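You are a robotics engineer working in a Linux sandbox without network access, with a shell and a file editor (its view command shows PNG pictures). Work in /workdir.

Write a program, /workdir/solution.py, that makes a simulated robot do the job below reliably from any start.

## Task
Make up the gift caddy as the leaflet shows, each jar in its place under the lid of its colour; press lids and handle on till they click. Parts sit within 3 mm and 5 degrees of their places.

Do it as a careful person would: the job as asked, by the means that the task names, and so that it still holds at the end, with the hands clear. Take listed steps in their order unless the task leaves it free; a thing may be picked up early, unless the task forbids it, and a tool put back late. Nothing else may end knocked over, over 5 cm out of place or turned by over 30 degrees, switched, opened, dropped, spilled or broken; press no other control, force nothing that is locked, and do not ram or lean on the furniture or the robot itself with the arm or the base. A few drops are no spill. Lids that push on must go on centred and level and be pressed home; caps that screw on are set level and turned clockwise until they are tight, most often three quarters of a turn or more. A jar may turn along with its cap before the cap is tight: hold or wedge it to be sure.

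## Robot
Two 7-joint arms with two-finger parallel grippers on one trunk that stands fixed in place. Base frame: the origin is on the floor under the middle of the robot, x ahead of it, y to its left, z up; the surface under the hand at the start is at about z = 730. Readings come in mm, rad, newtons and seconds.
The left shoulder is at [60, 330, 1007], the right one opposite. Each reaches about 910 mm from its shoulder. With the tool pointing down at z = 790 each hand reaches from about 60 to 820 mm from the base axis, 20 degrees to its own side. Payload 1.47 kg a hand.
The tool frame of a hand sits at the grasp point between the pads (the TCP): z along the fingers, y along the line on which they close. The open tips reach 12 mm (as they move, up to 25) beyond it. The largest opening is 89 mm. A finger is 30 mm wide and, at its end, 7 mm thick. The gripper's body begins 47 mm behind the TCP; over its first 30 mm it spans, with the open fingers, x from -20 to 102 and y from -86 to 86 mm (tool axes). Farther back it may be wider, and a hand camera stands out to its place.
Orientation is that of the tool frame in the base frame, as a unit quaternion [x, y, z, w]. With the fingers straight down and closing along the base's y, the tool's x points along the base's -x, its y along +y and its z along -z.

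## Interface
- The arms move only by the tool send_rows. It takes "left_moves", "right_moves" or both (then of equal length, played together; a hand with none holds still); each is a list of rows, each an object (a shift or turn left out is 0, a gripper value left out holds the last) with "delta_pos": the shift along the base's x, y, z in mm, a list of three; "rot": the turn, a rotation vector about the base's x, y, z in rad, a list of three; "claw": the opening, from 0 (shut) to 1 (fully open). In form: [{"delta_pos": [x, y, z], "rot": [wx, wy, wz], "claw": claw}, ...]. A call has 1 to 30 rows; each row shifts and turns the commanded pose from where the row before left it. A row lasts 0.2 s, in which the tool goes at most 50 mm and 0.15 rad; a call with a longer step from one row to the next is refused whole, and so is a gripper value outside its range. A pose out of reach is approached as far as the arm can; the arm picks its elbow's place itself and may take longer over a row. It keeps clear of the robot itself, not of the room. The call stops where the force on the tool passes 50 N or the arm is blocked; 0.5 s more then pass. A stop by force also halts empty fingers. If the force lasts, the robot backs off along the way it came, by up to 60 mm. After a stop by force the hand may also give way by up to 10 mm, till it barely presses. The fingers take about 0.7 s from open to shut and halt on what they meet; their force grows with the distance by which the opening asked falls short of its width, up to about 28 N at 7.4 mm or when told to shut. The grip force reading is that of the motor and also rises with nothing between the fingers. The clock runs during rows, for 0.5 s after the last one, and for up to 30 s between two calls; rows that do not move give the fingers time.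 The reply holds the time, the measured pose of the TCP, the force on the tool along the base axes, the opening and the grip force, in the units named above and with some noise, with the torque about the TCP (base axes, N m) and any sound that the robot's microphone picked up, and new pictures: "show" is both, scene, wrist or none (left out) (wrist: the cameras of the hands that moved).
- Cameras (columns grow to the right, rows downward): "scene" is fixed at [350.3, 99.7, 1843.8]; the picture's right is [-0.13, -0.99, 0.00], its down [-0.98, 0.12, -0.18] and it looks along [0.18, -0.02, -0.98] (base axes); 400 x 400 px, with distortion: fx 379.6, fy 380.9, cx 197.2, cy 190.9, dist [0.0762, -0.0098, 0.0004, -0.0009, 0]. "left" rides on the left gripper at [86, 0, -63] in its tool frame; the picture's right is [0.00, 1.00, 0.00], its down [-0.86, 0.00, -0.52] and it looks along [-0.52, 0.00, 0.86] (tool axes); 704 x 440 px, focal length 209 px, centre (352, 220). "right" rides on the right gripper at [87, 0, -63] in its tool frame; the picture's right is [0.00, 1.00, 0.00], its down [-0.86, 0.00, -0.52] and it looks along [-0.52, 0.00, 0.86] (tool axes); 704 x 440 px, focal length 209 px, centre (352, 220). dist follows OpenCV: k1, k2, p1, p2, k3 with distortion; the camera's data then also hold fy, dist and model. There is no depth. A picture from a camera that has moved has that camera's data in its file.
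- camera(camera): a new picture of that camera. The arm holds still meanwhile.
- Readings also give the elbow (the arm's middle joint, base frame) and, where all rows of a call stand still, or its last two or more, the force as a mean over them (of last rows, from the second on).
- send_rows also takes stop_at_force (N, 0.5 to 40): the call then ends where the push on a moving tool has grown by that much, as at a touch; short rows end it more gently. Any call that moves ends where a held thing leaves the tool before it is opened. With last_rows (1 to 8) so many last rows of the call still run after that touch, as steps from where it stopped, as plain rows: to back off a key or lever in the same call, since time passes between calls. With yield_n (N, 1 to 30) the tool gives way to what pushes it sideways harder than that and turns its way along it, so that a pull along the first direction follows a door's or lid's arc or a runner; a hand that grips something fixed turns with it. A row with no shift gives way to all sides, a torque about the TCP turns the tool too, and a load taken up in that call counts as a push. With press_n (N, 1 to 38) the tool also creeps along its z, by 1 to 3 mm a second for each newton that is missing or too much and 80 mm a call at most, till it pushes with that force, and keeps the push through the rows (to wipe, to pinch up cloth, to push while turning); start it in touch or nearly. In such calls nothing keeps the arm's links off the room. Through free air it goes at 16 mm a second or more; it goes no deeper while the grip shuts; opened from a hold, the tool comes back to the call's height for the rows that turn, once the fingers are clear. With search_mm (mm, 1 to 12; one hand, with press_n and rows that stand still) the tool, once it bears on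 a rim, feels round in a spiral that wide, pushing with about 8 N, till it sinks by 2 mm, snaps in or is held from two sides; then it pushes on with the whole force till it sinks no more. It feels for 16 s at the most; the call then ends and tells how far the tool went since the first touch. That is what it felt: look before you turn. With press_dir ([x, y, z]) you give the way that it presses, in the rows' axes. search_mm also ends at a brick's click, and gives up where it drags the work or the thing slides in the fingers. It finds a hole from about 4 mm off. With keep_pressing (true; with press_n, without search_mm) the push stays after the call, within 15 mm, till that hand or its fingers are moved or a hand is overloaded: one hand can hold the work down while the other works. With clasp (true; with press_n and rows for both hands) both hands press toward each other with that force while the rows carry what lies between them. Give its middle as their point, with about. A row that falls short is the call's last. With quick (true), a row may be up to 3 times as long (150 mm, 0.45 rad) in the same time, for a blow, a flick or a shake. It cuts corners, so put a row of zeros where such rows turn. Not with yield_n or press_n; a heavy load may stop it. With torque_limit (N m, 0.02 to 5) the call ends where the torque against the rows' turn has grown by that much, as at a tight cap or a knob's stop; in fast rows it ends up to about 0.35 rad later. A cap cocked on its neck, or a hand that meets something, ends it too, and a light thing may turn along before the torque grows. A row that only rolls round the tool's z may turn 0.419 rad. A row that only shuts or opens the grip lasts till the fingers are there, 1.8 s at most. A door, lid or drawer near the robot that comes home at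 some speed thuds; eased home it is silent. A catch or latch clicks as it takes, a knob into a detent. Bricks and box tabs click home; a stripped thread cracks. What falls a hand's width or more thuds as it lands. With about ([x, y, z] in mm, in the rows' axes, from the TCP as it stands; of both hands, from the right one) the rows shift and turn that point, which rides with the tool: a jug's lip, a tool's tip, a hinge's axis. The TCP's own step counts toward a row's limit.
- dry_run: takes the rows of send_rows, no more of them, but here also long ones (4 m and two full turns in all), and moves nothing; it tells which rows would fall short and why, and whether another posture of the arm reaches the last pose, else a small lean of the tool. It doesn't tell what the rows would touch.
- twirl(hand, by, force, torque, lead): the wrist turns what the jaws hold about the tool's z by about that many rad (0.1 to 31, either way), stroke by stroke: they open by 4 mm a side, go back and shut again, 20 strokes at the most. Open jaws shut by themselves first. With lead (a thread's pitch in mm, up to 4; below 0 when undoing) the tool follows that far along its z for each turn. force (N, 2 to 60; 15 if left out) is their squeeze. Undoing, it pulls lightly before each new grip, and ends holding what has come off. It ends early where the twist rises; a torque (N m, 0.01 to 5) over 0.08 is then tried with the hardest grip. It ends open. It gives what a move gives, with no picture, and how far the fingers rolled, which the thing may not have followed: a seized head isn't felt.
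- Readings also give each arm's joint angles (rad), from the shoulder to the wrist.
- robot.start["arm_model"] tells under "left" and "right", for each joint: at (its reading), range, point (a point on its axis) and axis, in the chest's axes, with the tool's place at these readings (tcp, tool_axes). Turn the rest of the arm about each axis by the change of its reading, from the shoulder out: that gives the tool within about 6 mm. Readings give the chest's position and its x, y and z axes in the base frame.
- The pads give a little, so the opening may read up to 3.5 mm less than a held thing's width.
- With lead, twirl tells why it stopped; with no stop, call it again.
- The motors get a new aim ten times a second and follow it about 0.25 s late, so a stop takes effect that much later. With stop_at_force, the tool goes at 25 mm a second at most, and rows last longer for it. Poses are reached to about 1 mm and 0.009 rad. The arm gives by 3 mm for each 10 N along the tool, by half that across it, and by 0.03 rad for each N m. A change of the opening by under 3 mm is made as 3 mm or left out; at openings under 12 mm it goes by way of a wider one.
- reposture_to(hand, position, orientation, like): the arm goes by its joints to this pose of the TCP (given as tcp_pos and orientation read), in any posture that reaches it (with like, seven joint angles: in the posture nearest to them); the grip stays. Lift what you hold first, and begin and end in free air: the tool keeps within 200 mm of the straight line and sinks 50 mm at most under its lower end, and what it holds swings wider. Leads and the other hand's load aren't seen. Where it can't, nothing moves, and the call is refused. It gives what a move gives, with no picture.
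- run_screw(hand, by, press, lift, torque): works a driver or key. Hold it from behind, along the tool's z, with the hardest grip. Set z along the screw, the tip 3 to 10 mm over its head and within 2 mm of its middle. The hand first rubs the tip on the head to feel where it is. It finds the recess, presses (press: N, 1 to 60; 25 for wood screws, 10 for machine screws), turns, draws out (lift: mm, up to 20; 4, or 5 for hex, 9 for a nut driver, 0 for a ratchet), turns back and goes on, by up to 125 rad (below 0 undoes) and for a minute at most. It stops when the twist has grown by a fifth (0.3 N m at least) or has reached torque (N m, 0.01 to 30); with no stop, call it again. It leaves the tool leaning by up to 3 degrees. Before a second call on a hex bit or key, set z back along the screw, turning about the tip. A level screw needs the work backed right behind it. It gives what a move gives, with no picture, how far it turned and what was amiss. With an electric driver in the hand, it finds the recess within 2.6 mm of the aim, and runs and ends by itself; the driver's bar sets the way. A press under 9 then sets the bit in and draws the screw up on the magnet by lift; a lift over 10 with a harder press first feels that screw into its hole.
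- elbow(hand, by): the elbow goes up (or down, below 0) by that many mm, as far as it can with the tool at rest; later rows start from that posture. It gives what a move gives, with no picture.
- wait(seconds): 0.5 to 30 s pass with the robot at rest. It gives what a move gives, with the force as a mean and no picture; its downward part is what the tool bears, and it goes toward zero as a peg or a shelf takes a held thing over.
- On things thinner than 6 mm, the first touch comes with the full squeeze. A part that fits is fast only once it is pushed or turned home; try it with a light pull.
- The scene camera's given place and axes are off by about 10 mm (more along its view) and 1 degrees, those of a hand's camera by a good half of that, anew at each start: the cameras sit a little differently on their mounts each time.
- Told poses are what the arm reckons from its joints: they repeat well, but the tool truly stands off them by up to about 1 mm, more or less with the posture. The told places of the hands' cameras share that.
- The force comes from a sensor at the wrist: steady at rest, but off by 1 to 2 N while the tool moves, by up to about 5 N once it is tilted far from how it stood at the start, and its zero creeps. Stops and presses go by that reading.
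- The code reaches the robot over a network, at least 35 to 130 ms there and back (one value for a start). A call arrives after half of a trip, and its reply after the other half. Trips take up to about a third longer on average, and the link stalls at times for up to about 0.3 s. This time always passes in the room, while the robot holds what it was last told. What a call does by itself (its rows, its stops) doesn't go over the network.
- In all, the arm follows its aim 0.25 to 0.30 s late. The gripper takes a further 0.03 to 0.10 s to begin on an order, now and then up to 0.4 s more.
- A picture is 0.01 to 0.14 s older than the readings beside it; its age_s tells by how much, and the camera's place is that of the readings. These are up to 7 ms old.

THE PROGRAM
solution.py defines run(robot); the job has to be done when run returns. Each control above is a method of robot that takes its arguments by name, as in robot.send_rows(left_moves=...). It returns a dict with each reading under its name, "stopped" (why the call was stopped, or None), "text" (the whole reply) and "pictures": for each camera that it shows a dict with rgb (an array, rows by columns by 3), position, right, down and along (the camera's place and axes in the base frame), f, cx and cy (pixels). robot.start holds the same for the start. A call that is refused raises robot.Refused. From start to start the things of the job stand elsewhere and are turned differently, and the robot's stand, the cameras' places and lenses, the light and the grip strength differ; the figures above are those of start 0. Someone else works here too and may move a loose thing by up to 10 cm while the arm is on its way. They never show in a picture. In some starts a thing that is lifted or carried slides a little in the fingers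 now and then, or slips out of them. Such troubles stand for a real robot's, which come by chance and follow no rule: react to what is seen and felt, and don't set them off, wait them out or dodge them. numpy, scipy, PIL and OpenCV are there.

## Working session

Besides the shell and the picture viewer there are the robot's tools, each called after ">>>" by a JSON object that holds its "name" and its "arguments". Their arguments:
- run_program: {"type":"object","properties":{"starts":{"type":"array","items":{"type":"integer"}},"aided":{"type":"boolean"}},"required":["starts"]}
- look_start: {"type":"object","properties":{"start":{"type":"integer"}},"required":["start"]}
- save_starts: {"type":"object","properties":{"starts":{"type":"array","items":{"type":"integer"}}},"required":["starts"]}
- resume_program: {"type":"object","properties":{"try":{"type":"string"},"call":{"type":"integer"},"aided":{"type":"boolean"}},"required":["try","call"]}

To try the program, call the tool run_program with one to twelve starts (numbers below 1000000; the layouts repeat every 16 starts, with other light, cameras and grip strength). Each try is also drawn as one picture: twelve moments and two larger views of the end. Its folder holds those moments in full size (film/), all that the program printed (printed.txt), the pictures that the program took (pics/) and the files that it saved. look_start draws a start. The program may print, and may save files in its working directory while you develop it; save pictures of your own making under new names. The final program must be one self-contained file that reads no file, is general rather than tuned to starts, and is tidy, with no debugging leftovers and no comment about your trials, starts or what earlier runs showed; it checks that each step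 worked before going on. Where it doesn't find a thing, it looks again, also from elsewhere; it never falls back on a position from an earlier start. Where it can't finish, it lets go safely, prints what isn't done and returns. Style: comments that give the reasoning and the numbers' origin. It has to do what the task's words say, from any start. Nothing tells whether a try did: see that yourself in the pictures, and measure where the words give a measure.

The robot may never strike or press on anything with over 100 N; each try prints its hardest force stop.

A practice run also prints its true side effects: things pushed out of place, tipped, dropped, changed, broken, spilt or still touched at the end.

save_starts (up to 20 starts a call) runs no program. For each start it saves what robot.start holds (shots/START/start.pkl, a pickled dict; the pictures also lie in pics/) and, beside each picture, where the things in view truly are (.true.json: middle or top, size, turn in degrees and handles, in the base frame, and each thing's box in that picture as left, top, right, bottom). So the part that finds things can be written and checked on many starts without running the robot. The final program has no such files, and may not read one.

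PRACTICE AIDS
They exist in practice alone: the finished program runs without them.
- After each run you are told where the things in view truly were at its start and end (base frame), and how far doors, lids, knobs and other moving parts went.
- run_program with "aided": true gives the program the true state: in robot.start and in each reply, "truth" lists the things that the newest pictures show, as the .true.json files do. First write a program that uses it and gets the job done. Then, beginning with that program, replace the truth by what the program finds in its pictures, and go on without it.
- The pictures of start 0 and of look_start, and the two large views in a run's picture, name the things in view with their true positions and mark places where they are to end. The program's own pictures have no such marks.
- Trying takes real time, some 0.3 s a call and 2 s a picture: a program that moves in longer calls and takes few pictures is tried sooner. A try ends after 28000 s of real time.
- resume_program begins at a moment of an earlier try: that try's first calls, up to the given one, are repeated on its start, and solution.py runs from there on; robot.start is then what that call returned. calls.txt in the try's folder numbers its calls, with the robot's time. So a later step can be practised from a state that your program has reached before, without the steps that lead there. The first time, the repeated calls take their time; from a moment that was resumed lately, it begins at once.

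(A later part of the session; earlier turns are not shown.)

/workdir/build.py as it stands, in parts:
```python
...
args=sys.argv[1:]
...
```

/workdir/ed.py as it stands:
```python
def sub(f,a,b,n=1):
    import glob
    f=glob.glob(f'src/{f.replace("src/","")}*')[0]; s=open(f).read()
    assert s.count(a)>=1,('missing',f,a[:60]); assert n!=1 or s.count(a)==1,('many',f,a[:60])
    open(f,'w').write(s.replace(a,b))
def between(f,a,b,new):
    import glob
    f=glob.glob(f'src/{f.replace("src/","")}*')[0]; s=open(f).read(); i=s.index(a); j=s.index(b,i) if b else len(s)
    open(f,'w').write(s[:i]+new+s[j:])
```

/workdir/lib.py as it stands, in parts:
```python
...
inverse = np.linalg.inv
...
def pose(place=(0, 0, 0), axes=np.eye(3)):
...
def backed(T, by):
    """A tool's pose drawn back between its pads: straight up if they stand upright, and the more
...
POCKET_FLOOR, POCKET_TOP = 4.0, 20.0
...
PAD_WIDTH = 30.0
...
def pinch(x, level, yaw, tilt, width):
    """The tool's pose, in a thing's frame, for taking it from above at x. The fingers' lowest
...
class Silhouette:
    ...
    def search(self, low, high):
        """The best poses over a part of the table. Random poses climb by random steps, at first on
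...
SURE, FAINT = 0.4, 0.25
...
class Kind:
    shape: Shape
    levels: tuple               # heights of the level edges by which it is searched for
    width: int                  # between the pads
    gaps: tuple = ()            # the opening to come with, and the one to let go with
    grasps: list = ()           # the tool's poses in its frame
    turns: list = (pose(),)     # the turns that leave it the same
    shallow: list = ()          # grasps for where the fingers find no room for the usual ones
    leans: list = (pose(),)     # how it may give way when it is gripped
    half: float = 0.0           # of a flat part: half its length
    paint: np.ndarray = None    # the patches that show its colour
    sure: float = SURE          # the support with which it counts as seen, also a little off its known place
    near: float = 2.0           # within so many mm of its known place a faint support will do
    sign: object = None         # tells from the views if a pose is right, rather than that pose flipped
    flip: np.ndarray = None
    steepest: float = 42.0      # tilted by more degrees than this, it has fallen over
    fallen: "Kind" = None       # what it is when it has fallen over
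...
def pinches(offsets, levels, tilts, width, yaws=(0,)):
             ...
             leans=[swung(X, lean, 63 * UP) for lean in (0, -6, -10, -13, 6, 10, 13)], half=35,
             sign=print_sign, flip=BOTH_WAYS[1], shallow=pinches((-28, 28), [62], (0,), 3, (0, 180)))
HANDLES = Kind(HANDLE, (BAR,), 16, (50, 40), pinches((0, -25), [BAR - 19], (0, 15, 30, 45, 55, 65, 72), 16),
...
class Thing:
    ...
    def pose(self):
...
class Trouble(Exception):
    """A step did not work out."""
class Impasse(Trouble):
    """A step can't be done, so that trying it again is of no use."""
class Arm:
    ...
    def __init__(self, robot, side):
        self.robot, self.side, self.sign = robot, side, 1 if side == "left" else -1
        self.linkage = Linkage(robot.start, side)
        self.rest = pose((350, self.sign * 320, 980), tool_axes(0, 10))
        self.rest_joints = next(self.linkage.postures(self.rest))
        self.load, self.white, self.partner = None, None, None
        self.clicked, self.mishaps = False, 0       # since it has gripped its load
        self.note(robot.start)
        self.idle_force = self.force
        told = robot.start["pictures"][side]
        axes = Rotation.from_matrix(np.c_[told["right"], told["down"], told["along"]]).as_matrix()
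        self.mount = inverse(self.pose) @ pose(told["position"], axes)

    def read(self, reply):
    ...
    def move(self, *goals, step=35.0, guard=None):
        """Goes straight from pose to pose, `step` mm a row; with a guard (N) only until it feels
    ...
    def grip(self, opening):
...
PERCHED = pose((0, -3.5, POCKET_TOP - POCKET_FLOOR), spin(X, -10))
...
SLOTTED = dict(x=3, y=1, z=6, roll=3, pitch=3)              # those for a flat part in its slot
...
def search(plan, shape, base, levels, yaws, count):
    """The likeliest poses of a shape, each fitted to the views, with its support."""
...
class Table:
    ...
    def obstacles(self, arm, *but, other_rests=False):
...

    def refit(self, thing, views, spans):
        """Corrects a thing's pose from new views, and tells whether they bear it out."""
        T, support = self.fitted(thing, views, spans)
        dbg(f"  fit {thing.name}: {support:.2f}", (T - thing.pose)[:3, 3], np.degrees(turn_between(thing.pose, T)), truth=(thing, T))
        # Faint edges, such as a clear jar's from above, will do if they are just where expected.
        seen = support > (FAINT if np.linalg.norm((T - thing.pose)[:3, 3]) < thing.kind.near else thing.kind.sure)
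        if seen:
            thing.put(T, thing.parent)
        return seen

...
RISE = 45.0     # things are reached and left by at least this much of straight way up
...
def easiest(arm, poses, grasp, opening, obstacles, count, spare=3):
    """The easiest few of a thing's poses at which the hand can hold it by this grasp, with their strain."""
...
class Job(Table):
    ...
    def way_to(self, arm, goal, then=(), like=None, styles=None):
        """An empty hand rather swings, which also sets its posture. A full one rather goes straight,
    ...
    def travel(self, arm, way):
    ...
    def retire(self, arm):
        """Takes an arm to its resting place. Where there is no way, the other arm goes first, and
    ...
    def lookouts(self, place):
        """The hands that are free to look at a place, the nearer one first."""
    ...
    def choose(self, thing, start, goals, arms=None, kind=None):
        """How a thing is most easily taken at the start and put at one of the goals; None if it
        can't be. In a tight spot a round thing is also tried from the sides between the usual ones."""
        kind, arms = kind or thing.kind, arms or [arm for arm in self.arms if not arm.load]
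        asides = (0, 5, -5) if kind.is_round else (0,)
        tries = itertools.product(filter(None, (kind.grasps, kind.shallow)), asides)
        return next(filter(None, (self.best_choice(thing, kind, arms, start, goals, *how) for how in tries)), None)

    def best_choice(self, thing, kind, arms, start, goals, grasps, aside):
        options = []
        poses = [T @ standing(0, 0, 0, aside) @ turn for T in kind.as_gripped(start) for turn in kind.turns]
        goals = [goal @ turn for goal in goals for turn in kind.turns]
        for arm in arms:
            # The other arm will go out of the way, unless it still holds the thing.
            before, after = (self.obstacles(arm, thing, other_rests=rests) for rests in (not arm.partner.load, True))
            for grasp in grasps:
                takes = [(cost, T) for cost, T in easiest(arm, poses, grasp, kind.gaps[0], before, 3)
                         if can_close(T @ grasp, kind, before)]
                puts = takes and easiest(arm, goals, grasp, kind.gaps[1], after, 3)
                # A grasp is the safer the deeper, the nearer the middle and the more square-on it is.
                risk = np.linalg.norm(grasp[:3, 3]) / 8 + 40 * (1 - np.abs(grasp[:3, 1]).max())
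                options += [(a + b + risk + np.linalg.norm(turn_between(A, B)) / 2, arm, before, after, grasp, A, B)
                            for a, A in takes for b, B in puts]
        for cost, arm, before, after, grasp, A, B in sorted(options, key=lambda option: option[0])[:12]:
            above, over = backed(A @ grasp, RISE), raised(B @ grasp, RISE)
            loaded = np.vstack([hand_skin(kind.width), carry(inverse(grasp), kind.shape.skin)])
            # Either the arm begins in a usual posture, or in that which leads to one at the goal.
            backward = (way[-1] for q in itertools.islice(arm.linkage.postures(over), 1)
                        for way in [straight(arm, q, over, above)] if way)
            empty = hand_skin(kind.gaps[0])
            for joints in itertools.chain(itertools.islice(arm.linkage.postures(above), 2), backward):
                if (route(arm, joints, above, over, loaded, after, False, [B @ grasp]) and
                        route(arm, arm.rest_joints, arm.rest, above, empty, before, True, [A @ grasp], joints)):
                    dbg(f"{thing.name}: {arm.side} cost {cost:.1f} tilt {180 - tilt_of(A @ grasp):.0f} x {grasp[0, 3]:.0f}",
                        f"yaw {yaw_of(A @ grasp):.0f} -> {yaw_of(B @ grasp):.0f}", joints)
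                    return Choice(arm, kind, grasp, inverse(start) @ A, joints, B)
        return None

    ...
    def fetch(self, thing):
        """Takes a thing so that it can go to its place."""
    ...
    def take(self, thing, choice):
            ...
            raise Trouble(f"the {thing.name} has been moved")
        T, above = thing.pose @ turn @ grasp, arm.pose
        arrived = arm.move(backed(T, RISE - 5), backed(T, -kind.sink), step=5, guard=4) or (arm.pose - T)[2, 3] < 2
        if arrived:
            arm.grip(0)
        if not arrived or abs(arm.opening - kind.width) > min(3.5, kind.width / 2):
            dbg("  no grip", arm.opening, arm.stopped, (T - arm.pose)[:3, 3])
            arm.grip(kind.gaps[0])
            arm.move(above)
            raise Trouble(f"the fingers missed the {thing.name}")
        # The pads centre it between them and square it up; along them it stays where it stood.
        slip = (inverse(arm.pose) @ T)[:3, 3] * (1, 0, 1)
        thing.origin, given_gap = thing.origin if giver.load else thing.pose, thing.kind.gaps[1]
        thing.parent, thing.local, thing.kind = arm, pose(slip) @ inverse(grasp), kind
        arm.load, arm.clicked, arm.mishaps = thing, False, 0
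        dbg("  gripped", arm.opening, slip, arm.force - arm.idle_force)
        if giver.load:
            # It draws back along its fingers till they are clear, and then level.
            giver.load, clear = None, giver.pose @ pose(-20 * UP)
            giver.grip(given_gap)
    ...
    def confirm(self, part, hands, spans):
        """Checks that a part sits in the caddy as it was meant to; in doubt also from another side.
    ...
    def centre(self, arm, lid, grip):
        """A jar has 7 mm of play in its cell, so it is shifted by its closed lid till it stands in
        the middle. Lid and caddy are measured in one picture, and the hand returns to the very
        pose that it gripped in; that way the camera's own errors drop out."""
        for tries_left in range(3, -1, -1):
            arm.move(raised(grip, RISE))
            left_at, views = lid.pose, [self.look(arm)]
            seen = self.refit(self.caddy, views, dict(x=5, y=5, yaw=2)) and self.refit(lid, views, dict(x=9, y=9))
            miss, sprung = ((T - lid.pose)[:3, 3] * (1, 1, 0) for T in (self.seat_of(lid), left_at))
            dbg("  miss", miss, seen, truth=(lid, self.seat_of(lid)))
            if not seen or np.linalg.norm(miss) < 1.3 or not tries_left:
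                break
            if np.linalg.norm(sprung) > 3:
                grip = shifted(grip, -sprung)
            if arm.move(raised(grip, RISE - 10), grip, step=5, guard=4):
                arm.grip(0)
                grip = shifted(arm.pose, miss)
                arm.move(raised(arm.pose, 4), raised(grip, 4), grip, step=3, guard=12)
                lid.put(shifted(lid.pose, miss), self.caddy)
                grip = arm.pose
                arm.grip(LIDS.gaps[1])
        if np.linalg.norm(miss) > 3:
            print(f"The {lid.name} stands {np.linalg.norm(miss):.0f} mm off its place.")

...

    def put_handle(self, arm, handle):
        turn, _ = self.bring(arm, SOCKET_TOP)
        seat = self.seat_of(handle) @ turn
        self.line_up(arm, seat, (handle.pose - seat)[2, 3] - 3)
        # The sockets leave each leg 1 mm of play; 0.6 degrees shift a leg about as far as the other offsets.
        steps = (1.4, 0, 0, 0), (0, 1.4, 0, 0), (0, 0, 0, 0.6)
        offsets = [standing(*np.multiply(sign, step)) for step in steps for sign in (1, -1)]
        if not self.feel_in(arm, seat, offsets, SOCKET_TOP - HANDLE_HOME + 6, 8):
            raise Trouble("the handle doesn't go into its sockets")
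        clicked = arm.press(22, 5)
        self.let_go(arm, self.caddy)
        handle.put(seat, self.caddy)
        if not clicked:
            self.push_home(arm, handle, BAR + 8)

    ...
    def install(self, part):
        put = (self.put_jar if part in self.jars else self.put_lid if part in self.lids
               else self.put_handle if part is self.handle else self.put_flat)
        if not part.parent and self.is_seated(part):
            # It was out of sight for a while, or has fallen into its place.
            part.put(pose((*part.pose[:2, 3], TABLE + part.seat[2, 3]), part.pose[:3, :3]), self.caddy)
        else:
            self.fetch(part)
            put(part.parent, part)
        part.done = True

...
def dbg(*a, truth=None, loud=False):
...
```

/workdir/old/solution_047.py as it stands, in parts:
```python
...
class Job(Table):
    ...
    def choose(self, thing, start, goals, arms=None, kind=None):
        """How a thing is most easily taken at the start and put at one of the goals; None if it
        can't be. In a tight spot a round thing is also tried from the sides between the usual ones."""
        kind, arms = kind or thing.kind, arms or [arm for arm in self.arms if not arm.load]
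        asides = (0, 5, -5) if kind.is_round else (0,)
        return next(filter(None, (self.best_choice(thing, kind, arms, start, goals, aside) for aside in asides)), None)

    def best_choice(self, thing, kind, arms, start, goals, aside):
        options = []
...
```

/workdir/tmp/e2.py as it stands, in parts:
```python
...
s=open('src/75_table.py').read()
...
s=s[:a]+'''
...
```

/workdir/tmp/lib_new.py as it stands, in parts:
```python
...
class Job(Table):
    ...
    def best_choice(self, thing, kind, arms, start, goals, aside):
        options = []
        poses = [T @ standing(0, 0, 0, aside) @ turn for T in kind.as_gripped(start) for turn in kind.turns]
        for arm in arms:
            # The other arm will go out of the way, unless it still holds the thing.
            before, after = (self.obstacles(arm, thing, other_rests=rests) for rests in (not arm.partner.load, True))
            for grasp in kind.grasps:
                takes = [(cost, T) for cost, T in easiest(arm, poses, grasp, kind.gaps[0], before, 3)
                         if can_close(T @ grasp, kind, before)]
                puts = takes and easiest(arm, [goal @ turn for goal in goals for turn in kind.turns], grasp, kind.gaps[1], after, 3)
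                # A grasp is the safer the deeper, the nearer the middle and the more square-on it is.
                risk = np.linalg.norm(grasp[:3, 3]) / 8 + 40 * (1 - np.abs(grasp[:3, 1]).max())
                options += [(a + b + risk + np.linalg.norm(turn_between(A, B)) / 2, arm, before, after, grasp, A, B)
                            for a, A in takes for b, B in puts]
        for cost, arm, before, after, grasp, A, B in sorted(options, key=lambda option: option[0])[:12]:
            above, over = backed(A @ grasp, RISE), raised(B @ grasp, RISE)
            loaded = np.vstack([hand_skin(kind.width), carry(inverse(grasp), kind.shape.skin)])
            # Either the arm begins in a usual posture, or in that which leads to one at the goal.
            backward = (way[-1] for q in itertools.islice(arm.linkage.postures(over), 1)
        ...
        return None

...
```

```bash
cd /workdir; cat > tmp/e7.py <<'E'
from ed import *
sub('65',""", shallow=pinches((-28, 28), [62], (0,), 3, (0, 180)))""",")")
sub('65',"""    shallow: list = ()          # grasps for where the fingers find no room for the usual ones
""","")
sub('90','''        tries = itertools.product(filter(None, (kind.grasps, kind.shallow)), asides)
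        return next(filter(None, (self.best_choice(thing, kind, arms, start, goals, *how) for how in tries)), None)

    def best_choice(self, thing, kind, arms, start, goals, grasps, aside):''','''        return next(filter(None, (self.best_choice(thing, kind, arms, start, goals, aside) for aside in asides)), None)

    def best_choice(self, thing, kind, arms, start, goals, aside):''')
sub('90','''            for grasp in grasps:
                takes =''','''            for grasp in kind.grasps:
                takes =''')
sub('90','''    def put_handle(self, arm, handle):''','''    def nudge_card(self):
        """Pushes the foot of a card that stands on the pocket against the caddy, so that it drops in;
        a grip at its top would tip it off. The shut fingers pass 4 mm above the pocket."""
        card = self.card
        seat, level = self.caddy.pose @ card.seat, POCKET_TOP - POCKET_FLOOR + 4
        for arm, lean in itertools.product(self.lookouts(seat[:3, 3]), (0, 8)):
            before, against = (seat @ pose((y - PAD_WIDTH / 2) * Y) @ pinch(0, level, 90, lean, 0) for y in (-15, 2))
            if easiest(arm, [before], pose(), 0, self.obstacles(arm, other_rests=True), 1):
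                self.retire(arm.partner)
                arm.grip(0)
                self.travel(arm, self.way_to(arm, backed(before, RISE), [before, against]))
                arm.move(before, against, step=3, guard=4)
                dbg("  nudged", (inverse(seat) @ (arm.pose - against))[:3, 3], arm.force - arm.idle_force)
                arm.move(before, backed(before, RISE), step=15)
                card.local, card.parent = card.seat, self.caddy
                return self.confirm(card, [arm], SLOTTED)
        raise Impasse("the card stands on its pocket")

    def put_handle(self, arm, handle):''')
sub('90','''        else:
            self.fetch(part)
''','''        elif part is self.card and np.linalg.norm((part.pose - self.caddy.pose @ part.seat @ PERCHED)[:3, 3]) < 8:
            self.nudge_card()
        else:
            self.fetch(part)
''')
sub('90','''            arm.move(above)
            raise Trouble(f"the fingers missed''','''            arm.move(above)
            # After a second mishap it may well not be where the last picture suggested.
            thing.lost, arm.mishaps = arm.mishaps > 0 and not giver.load, arm.mishaps + 1
            raise Trouble(f"the fingers missed''')
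sub('70','''# since it has gripped its load''','''# since it has last gripped something''')
E
PYTHONPATH=.:$PYTHONPATH python tmp/e7.py; python build.py dev resume=048_start113:15 x_high.py
```

```text
runs/048_start113 call 407
```

>>> {"name": "resume_program", "arguments": {"try": "048_start113", "call": 407, "aided": true}}

```text
start 113: the program ran to its end; ended at 965 s after 55 calls; force stops 0; side effects: none; picture: runs/052_start113/film.png
truly, at the start (base frame, mm): gift caddy middle [732.0, 98.0, 753.0], turned -100.0 degrees; long divider middle [590.0, 80.0, 754.0], turned -90.0 degrees; short divider middle [510.0, 80.0, 754.0], turned -90.0 degrees; short divider middle [550.0, 80.0, 754.0], turned -90.0 degrees; red cracker jar middle [879.0, 427.0, 765.0], turned 43.0 degrees; yellow cracker jar middle [732.0, 437.0, 765.0], turned -165.0 degrees; green cracker jar middle [565.0, 259.0, 765.0], turned -34.0 degrees; pink cracker jar middle [427.0, 251.0, 765.0], turned 176.0 degrees; blue cracker jar middle [623.0, 368.0, 765.0], turned 138.0 degrees; orange cracker jar middle [523.0, 385.0, 765.0], turned -31.0 degrees; gift card middle [810.0, 325.0, 768.0], turned -90.0 degrees; red jar lid middle [464.0, -176.0, 737.0], turned -158.0 degrees; yellow jar lid middle [583.0, -216.0, 737.0], turned 41.0 degrees; green jar lid middle [423.0, 170.0, 737.0], turned -13.0 degrees; pink jar lid middle [442.0, 78.0, 737.0], turned -85.0 degrees; blue jar lid middle [622.0, -111.0, 737.0], turned 149.0 degrees
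truly, at the end (base frame, mm): gift caddy middle [728.0, 99.0, 753.0], turned -100.0 degrees; long divider middle [732.0, 97.0, 756.0], turned -100.0 degrees; short divider middle [726.0, 62.0, 756.0], turned -10.0 degrees; short divider middle [739.0, 133.0, 756.0], turned -10.0 degrees; red cracker jar middle [780.0, 162.0, 771.0], turned 29.0 degrees; yellow cracker jar middle [768.0, 94.0, 771.0], turned 150.0 degrees; green cracker jar middle [756.0, 22.0, 771.0], turned -48.0 degrees; pink cracker jar middle [708.0, 174.0, 771.0], turned 176.0 degrees; blue cracker jar middle [696.0, 105.0, 771.0], turned 120.0 degrees; orange cracker jar middle [683.0, 33.0, 771.0], turned -89.0 degrees; gift card middle [656.0, 111.0, 768.0], turned -100.0 degrees; red jar lid middle [780.0, 162.0, 803.0], turned -128.0 degrees; yellow jar lid middle [768.0, 94.0, 803.0], turned 41.0 degrees; green jar lid middle [756.0, 22.0, 803.0], turned -28.0 degrees; pink jar lid middle [708.0, 174.0, 803.0], turned -70.0 degrees; blue jar lid middle [696.0, 105.0, 803.0], turned 149.0 degrees
Trying again: the card doesn't sit right.
462 t964 cpu 6
```

```bash
cd /workdir; d=$(ls -d runs/* | tail -1); echo $d; cut -c1-200 $d/dbg.txt | grep -v "press" | head -60
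```

```text
runs/052_start113
407     0 handle: right cost 33.4 tilt 45 x -38 yaw -0 -> 83 [-1.4  0.6  1.4  2.3 -1.8  0.5  1.4]
407     0 card: left cost 25.4 tilt 13 x 28 yaw -90 -> -99 [ 0.   0.9 -0.   1.1 -0.   0.9 -1.5]
410   861   fit card: 0.71 [ 0.5 -3.   0. ] [ 0.  0. -0.]  ERR [-0.9 -1.9  0. ]
412   865   gripped 3.6 [ 0.2 -0.   0.4] [-1.5 -1.1  0.7]
419   878   in hand 2 0.47 0.43  [ 0.1  0.7 -1.3]  ERR [ 0.4 -2.4  1.3]
419   878   held  ERR [ 0.4 -2.4  0.2]
419   878   fit caddy: 0.61 [ 1.7 -0.4  0. ] [ 0.   0.  -0.1]  ERR [-0.4  0.3  0. ]
424   888   fit caddy: 0.53 [ 0.1 -0.   0. ] [ 0.   0.  -0.1]  ERR [-0.3  0.2  0. ]
424   888   low, high 0.41 0.52
424   888   fit card: 0.46 [ 0.1 -0.6 -0.1] [ 0.2  0.1 -0. ]  ERR [ 1.1 -1.9  0. ]
428   898   fit caddy: 0.39 [ 0.3  1.   0. ] [ 0.   0.  -0.2]  ERR [ 0.   1.2  0. ]
428   898   low, high 0.36 0.51
428   898   fit card: 0.55 [-0.   0.2  2.8] [ 0.5  1.  -0. ]  ERR [ 2.   1.6  0.4]
428   898 TROUBLE the card doesn't sit right
432   910   nudged [-0.4 -2.2  0.8] [-3.4  0.6  0.3]
434   912   fit caddy: 0.55 [ 1.6 -0.3  0. ] [ 0.   0.   0.4]  ERR [ 1.6  0.9  0. ]
434   912   low, high 0.9 0.31
434   912   fit card: 0.87 [-0.   0.  -0.2] [ 0.  -0.1 -0. ]  ERR [-0.2  1.2 -2.9]
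434   912 handle: right cost 32.6 tilt 55 x -42 yaw -0 -> 81 [ 0.1  0.2  0.1  2.5  0.3 -0.6 -0.2]
439   922   fit handle: 0.78 [-0.4 -0.7  0. ] [ 0.   0.  -0.2]
441   925   gripped 16.0 [-0.6 -0.   0.4] [ 0.  -0.5 -0.2]
447   941   in hand 2 0.66 0.66  [ 0.7  4.4 -0.3]
447   941   held
447   941   fit handle: 0.67 [-0.2  0.1  0.6] [-0.  0. -0.]
447   941   fit caddy: 0.48 [-1.6  0.2  0. ] [ 0.   0.  -0.1]  ERR [ 0.   1.2  0. ]
450   947   lowered [ 0.1  1.4  3.2] [ 0.2  0.1  0.7] True
456   953    [heard] snap
462   964 cpu 6
```

```bash
cd /workdir; cat > tmp/cs.py <<'E'
import glob,re,numpy as np
np.set_printoptions(precision=1,suppress=True)
num=lambda s:np.array(s.split(),float)
rows=[];n=0;ns=0
for f in sorted(glob.glob('runs/*/dbg.txt')):
    if f<'runs/022': continue
    L=open(f).read().split('\n')
    for i,l in enumerate(L):
        if ' miss [' in l:
            c=[x for x in L[i-2:i] if 'fit caddy' in x][-1:]
            if not c: continue
            m=re.search(r'fit caddy: ([\d.]+) \[(.*?)\] \[(.*?)\]\s+ERR \[(.*?)\]',c[0])
            n+=1; ns+='False' in l
            if m:
                rows.append((float(m[1]),np.linalg.norm(num(m[2])),np.linalg.norm(num(m[4]))))
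                if 'False' in l: print(f[5:18],c[0][10:],'|',l[10:60])
R=np.array(rows); print(n,ns)
for a,b in ((0,.25),(.25,.35),(.35,.5),(.5,.65),(.65,1.1)):
    k=(R[:,0]>=a)&(R[:,0]<b); print(a,b,k.sum(),np.percentile(R[k,2],[50,90,100]) if k.any() else '')
E
python tmp/cs.py; cat tmp/endt.py; cat tmp/e040.txt | head -3
```

```text
025_start22/d   fit caddy: 0.43 [-0.6  1.3  0. ] [ 0.  0. -0.]  ERR [-0.9  0.8  0. ] |   miss [ 1.4 -1.3 -0. ] False  ERR [ 0.8 -1.6  0. 
048_start113/   fit caddy: 0.34 [-0.6  3.1  0. ] [ 0.  0.  0.]  ERR [-0.2  1.7  0. ] |   miss [ 1.  -3.2  0. ] False  ERR [ 1.8 -2.5  0. 
336 2
0 0.25 0 
0.25 0.35 1 [1.7 1.7 1.7]
0.35 0.5 3 [0.6 1.1 1.2]
0.5 0.65 33 [1.  2.  2.2]
0.65 1.1 299 [0.8 1.6 2.9]
import re,sys,numpy as np
sys.path.insert(0,'.')
from ev import devs
np.set_printoptions(precision=1,suppress=True)
N=['gift caddy','long divider','short divider','short divider']+[c+' cracker jar' for c in 'red yellow green pink blue orange'.split()]+['gift card']
for line in open(sys.argv[1]):
    s,yaw,*v=line.split(); v=np.array(v,float).reshape(-1,2); Z=[753,756,756,756]+[771]*6+[768]
    T=[dict(name=n,centre=[*p,z],yaw=float(yaw)) for n,p,z in zip(N,v,Z)]
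    D=devs(T); n,x=max(D,key=lambda a:np.linalg.norm(a[1])); print(s,n,x,round(np.linalg.norm(x),1))
83 -92 707 98 712 98 711 62 713 134 749 169 747 97 746 24 678 171 677 98 674 28 632 100
84 -91 717 28 721 28 721 -8 722 64 757 100 756 28 756 -45 685 100 685 30 683 -44 642 31
85 -89 714 77 719 77 719 41 719 113 754 149 755 78 757 7 682 148 683 77 684 5 640 76
```

```bash
cd /workdir; cat > tmp/e7.py <<'E'
from ed import *
sub('75','''    def refit(self, thing, views, spans):''','''    def refit(self, thing, views, spans, near=0):''')
sub('75','''        seen = support > (FAINT if np.linalg.norm((T - thing.pose)[:3, 3]) < thing.kind.near else thing.kind.sure)
''','''        is_near = np.linalg.norm((T - thing.pose)[:3, 3]) < max(near, thing.kind.near)
        seen = support > (FAINT if is_near else thing.kind.sure)
''')
sub('90','''            seen = self.refit(self.caddy, views, dict(x=5, y=5, yaw=2)) and self.refit(lid, views, dict(x=9, y=9))
''','''            # The lid has just gone on, so the caddy is there, however faintly it shows from so near.
            seen = self.refit(self.caddy, views, dict(x=5, y=5, yaw=2), 5) and self.refit(lid, views, dict(x=9, y=9))
''')
E
PYTHONPATH=.:$PYTHONPATH python tmp/e7.py; python build.py; cat > tmp/ds.py <<'E'
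import glob,re,numpy as np
np.set_printoptions(precision=1,suppress=True)
num=lambda s:np.array(s.split(),float)
rows=[]
for f in sorted(glob.glob('runs/*/dbg.txt')):
    if f<'runs/019': continue
    L=open(f).read().split('\n'); part=None; held=cad=None
    for i,l in enumerate(L):
        m=re.search(r'\d+ (.*divider|card|.* jar|.* lid|handle): (left|right) cost',l)
        if m: part=m[1]
        e=re.search(r'ERR \[(.*?)\]',l)
        if ' held ' in l and e: held=num(e[1])
        if ('fit caddy' in l or 'found caddy' in l) and e: cad=num(e[1])
        if ' entered ' in l and part and 'divider' in part and held is not None:
            blk=L[i:i+5]; bad=any("doesn't go into" in x for x in blk); lv=[x for x in blk if ' level ' in x]
            d=held-cad; rows.append((f[5:18],part,bad,d[:2],l[12:45],lv[0][12:] if lv else ''))
for p in ('long','short'):
    R=[r for r in rows if p in r[1]]; print(p,len(R),sum(r[2] for r in R))
    for r in R:
        if r[2]: print('  ',*r)
    k=1 if p=='short' else 0
    for a,b in ((-9,-2),(-2,-1),(-1,0),(0,1),(1,2),(2,9)):
        print('  across',a,b,[ (len(q),sum(q)) for q in [[r[2] for r in R if a<=r[3][k]<b]]],'along',[ (len(q),sum(q)) for q in [[r[2] for r in R if a<=r[3][1-k]<b]]])
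E
python tmp/ds.py
```

```text
long 97 10
   029_start23/d   159 long divider True [ 0.1 -7.1] entered True [ 2.6 -0.1 42.3] [-0 level [-1.6 -0.4 31.7] [-0.4 -0.5  2.5] False
   029_start23/d   159 long divider True [ 0.5 -3.9] entered True [ 2.4 -0.1 39.2] [ 0 level [-0.6  0.4 33.7] [ 0.2  0.1 -0.2] False
   029_start23/d   159 long divider True [ 0.6 -1.5] entered True [ 2.2 -0.2 39.6] [ 0 level [-0.1  0.5 33.8] [ 0.1  0.   0.2] False
   029_start23/d   159 long divider True [-1.2 -0.3] entered True [  2.6   0.6  38.5]  level [ 0.9 -0.3 32.9] [ 0.6  0.   0.1] False
   029_start23/d   159 long divider True [ 0.1 -0.5] entered True [ 2.3 -0.7 38.9] [ 0 level [  0.5   0.4  32.9] [ 0.3  0.   0.1] False
   029_start23/d   159 long divider True [-0.4 -1.4] entered True [ 2.6 -0.6 37.7] [ 0 level [-0.3 -0.6 32.8] [ 0.7 -0.3  0.1] False
   029_start23/d   159 long divider True [-0.3 -1.8] entered True [ 1.8 -0.5 38.7] [ 0 level [-0.8 -0.  32.4] [-0.1 -0.2 -0.5] False
   029_start23/d   159 long divider True [-0.2 -0.1] entered True [ 3.2 -0.6 39.1] [ 0 level [ 0.4 -0.5 33.1] [-0.3 -0.5  0.1] False
   029_start23/d   159 long divider True [-0.7 -0.8] entered True [ 2.7 -0.1 38.7] [ 0 level [ 0.3 -0.6 33.3] [ 0.4 -0.6  0.1] False
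   030_start17/d   116 long divider True [-0.2  0.8] entered True [ 3.1 -0.2 38.9] [ 0 level [-0.4  0.1 32.4] [ 0.3 -0.1 -0.1] False
  across -9 -2 [(0, 0)] along [(4, 2)]
  across -2 -1 [(4, 1)] along [(6, 3)]
  across -1 0 [(50, 5)] along [(32, 4)]
  across 0 1 [(41, 4)] along [(46, 1)]
  across 1 2 [(2, 0)] along [(7, 0)]
  across 2 9 [(0, 0)] along [(2, 0)]
short 180 14
   019_start25/d   168 second short divider True [ 0.4 -0.5] entered True [ 1.4 -0.7 38.6] [ 0 level [-0.8  0.9 32.4] [-0.1  0.1 -0.1] False
   027_start23/d   308 first short divider True [0.7 0.6] entered False [  2.6   0.9  51.1] 
   027_start23/d   308 first short divider True [0.2 0.2] entered False [  1.3   0.4  53. ] 
   027_start23/d   308 first short divider True [1.4 0.3] entered False [  2.1   0.3  53. ] 
   027_start23/d   308 first short divider True [2.3 0.5] entered False [ 2.8 -0.3 53.3] [- 
   027_start23/d   308 first short divider True [0.8 0.7] entered False [  3.    0.1  54.5] 
   027_start23/d   308 first short divider True [1.4 0.5] entered False [ 2.5 -0.7 53.3] [  
   027_start23/d   308 first short divider True [ 2.1 -0.5] entered False [ 2.5 -0.2 54.6] [- 
   027_start23/d   308 first short divider True [1.9 0.1] entered False [ 2.7 -0.  54.6] [- 
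   027_start23/d   308 first short divider True [2.3 0. ] entered False [  2.9   0.2  52.2] 
   032_start52/d   122 first short divider True [0.2 0.7] entered True [ 2.2 -0.3 38.7] [ 0 level [-0.8  1.1 32.1] [-0.1  1.1  0.7] False
   032_start52/d   122 first short divider True [1.1 0.9] entered True [ 2.  -0.7 38.9] [ 0 level [ 0.5 -0.7 35.5] [-1.1 -0.3  3.7] False
   048_start108/   120 first short divider True [0.9 1.1] entered True [  1.8   0.6  37.5]  level [ 0.5 -0.9 36.6] [-0.7  0.5  3.9] False
   048_start108/   120 first short divider True [0.5 3. ] entered True [ 2.8 -0.  38.6] [ 0 level [  0.4   0.   35.9] [-0.7  0.6  2.2] True
  across -9 -2 [(1, 0)] along [(1, 0)]
  across -2 -1 [(6, 0)] along [(10, 0)]
  across -1 0 [(73, 2)] along [(86, 0)]
  across 0 1 [(82, 10)] along [(69, 7)]
  across 1 2 [(15, 1)] along [(10, 4)]
  across 2 9 [(3, 1)] along [(4, 3)]
```

```bash
cd /workdir && python build.py final && wc solution.py && awk 'length>120' solution.py | head && grep -n "dbg\|RESUME\|truth" solution.py | head; ls old | tail -5; ls runs | tail -8; python -m pyflakes solution.py 2>&1 | head
```

```text
  2444  17228 132384 solution.py
src_040
src_042
src_044
src_047
t_ctrl.py
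047_start115
047_start116
047_start117
048_start108
048_start113
050_start113
051_start113
052_start113
python3.13: No module named pyflakes
```

```bash
cd /workdir && ls src && wc -l src/* && cat build.py
```

```text
10_geometry.py
20_kinematics.py
30_solids.py
35_kit.py
40_hand.py
50_vision.py
55_calibration.py
60_search.py
62_reading.py
65_things.py
70_arm.py
75_table.py
80_planning.py
90_job.py
   104 src/10_geometry.py
    74 src/20_kinematics.py
   157 src/30_solids.py
    90 src/35_kit.py
    67 src/40_hand.py
   157 src/50_vision.py
    71 src/55_calibration.py
    64 src/60_search.py
   184 src/62_reading.py
   160 src/65_things.py
   166 src/70_arm.py
   292 src/75_table.py
   140 src/80_planning.py
   750 src/90_job.py
  2476 total
"""build.py [dev] [resume=RUN:PART] [extra.py ...] | final"""
import glob,sys,base64,zlib,pickle,ast
s=''.join(open(f).read() for f in sorted(glob.glob('src/*.py')))
open('lib.py','w').write(s+open('dev_log.py').read())
args=sys.argv[1:]
if 'final' in args:
    lines=s.split('\n'); kill=set()
    for node in ast.walk(ast.parse(s)):
        if isinstance(node,ast.Expr) and isinstance(node.value,ast.Call) and getattr(node.value.func,'id','')=='dbg':
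            kill|=set(range(node.lineno-1,node.end_lineno))
    s='\n'.join(l for i,l in enumerate(lines) if i not in kill); assert 'dbg' not in s; compile(s,'s','exec')
    open('solution.py','w').write(s)
elif args:
    s+=open('dev_log.py').read()
    for a in args:
        if a.startswith('resume='):
            run,k=a[7:].split(':'); d=sorted(glob.glob(f'runs/{run}*'))[-1]; b=open(f'{d}/state_{int(k):02d}.pkl','rb').read()
            s+=f"RESUME = {base64.b64encode(zlib.compress(b))!r}\n"; print(d,'call',pickle.loads(b)['n'])
        elif a.endswith('.py'): s+=open(a).read()
    open('solution.py','w').write(s)
```

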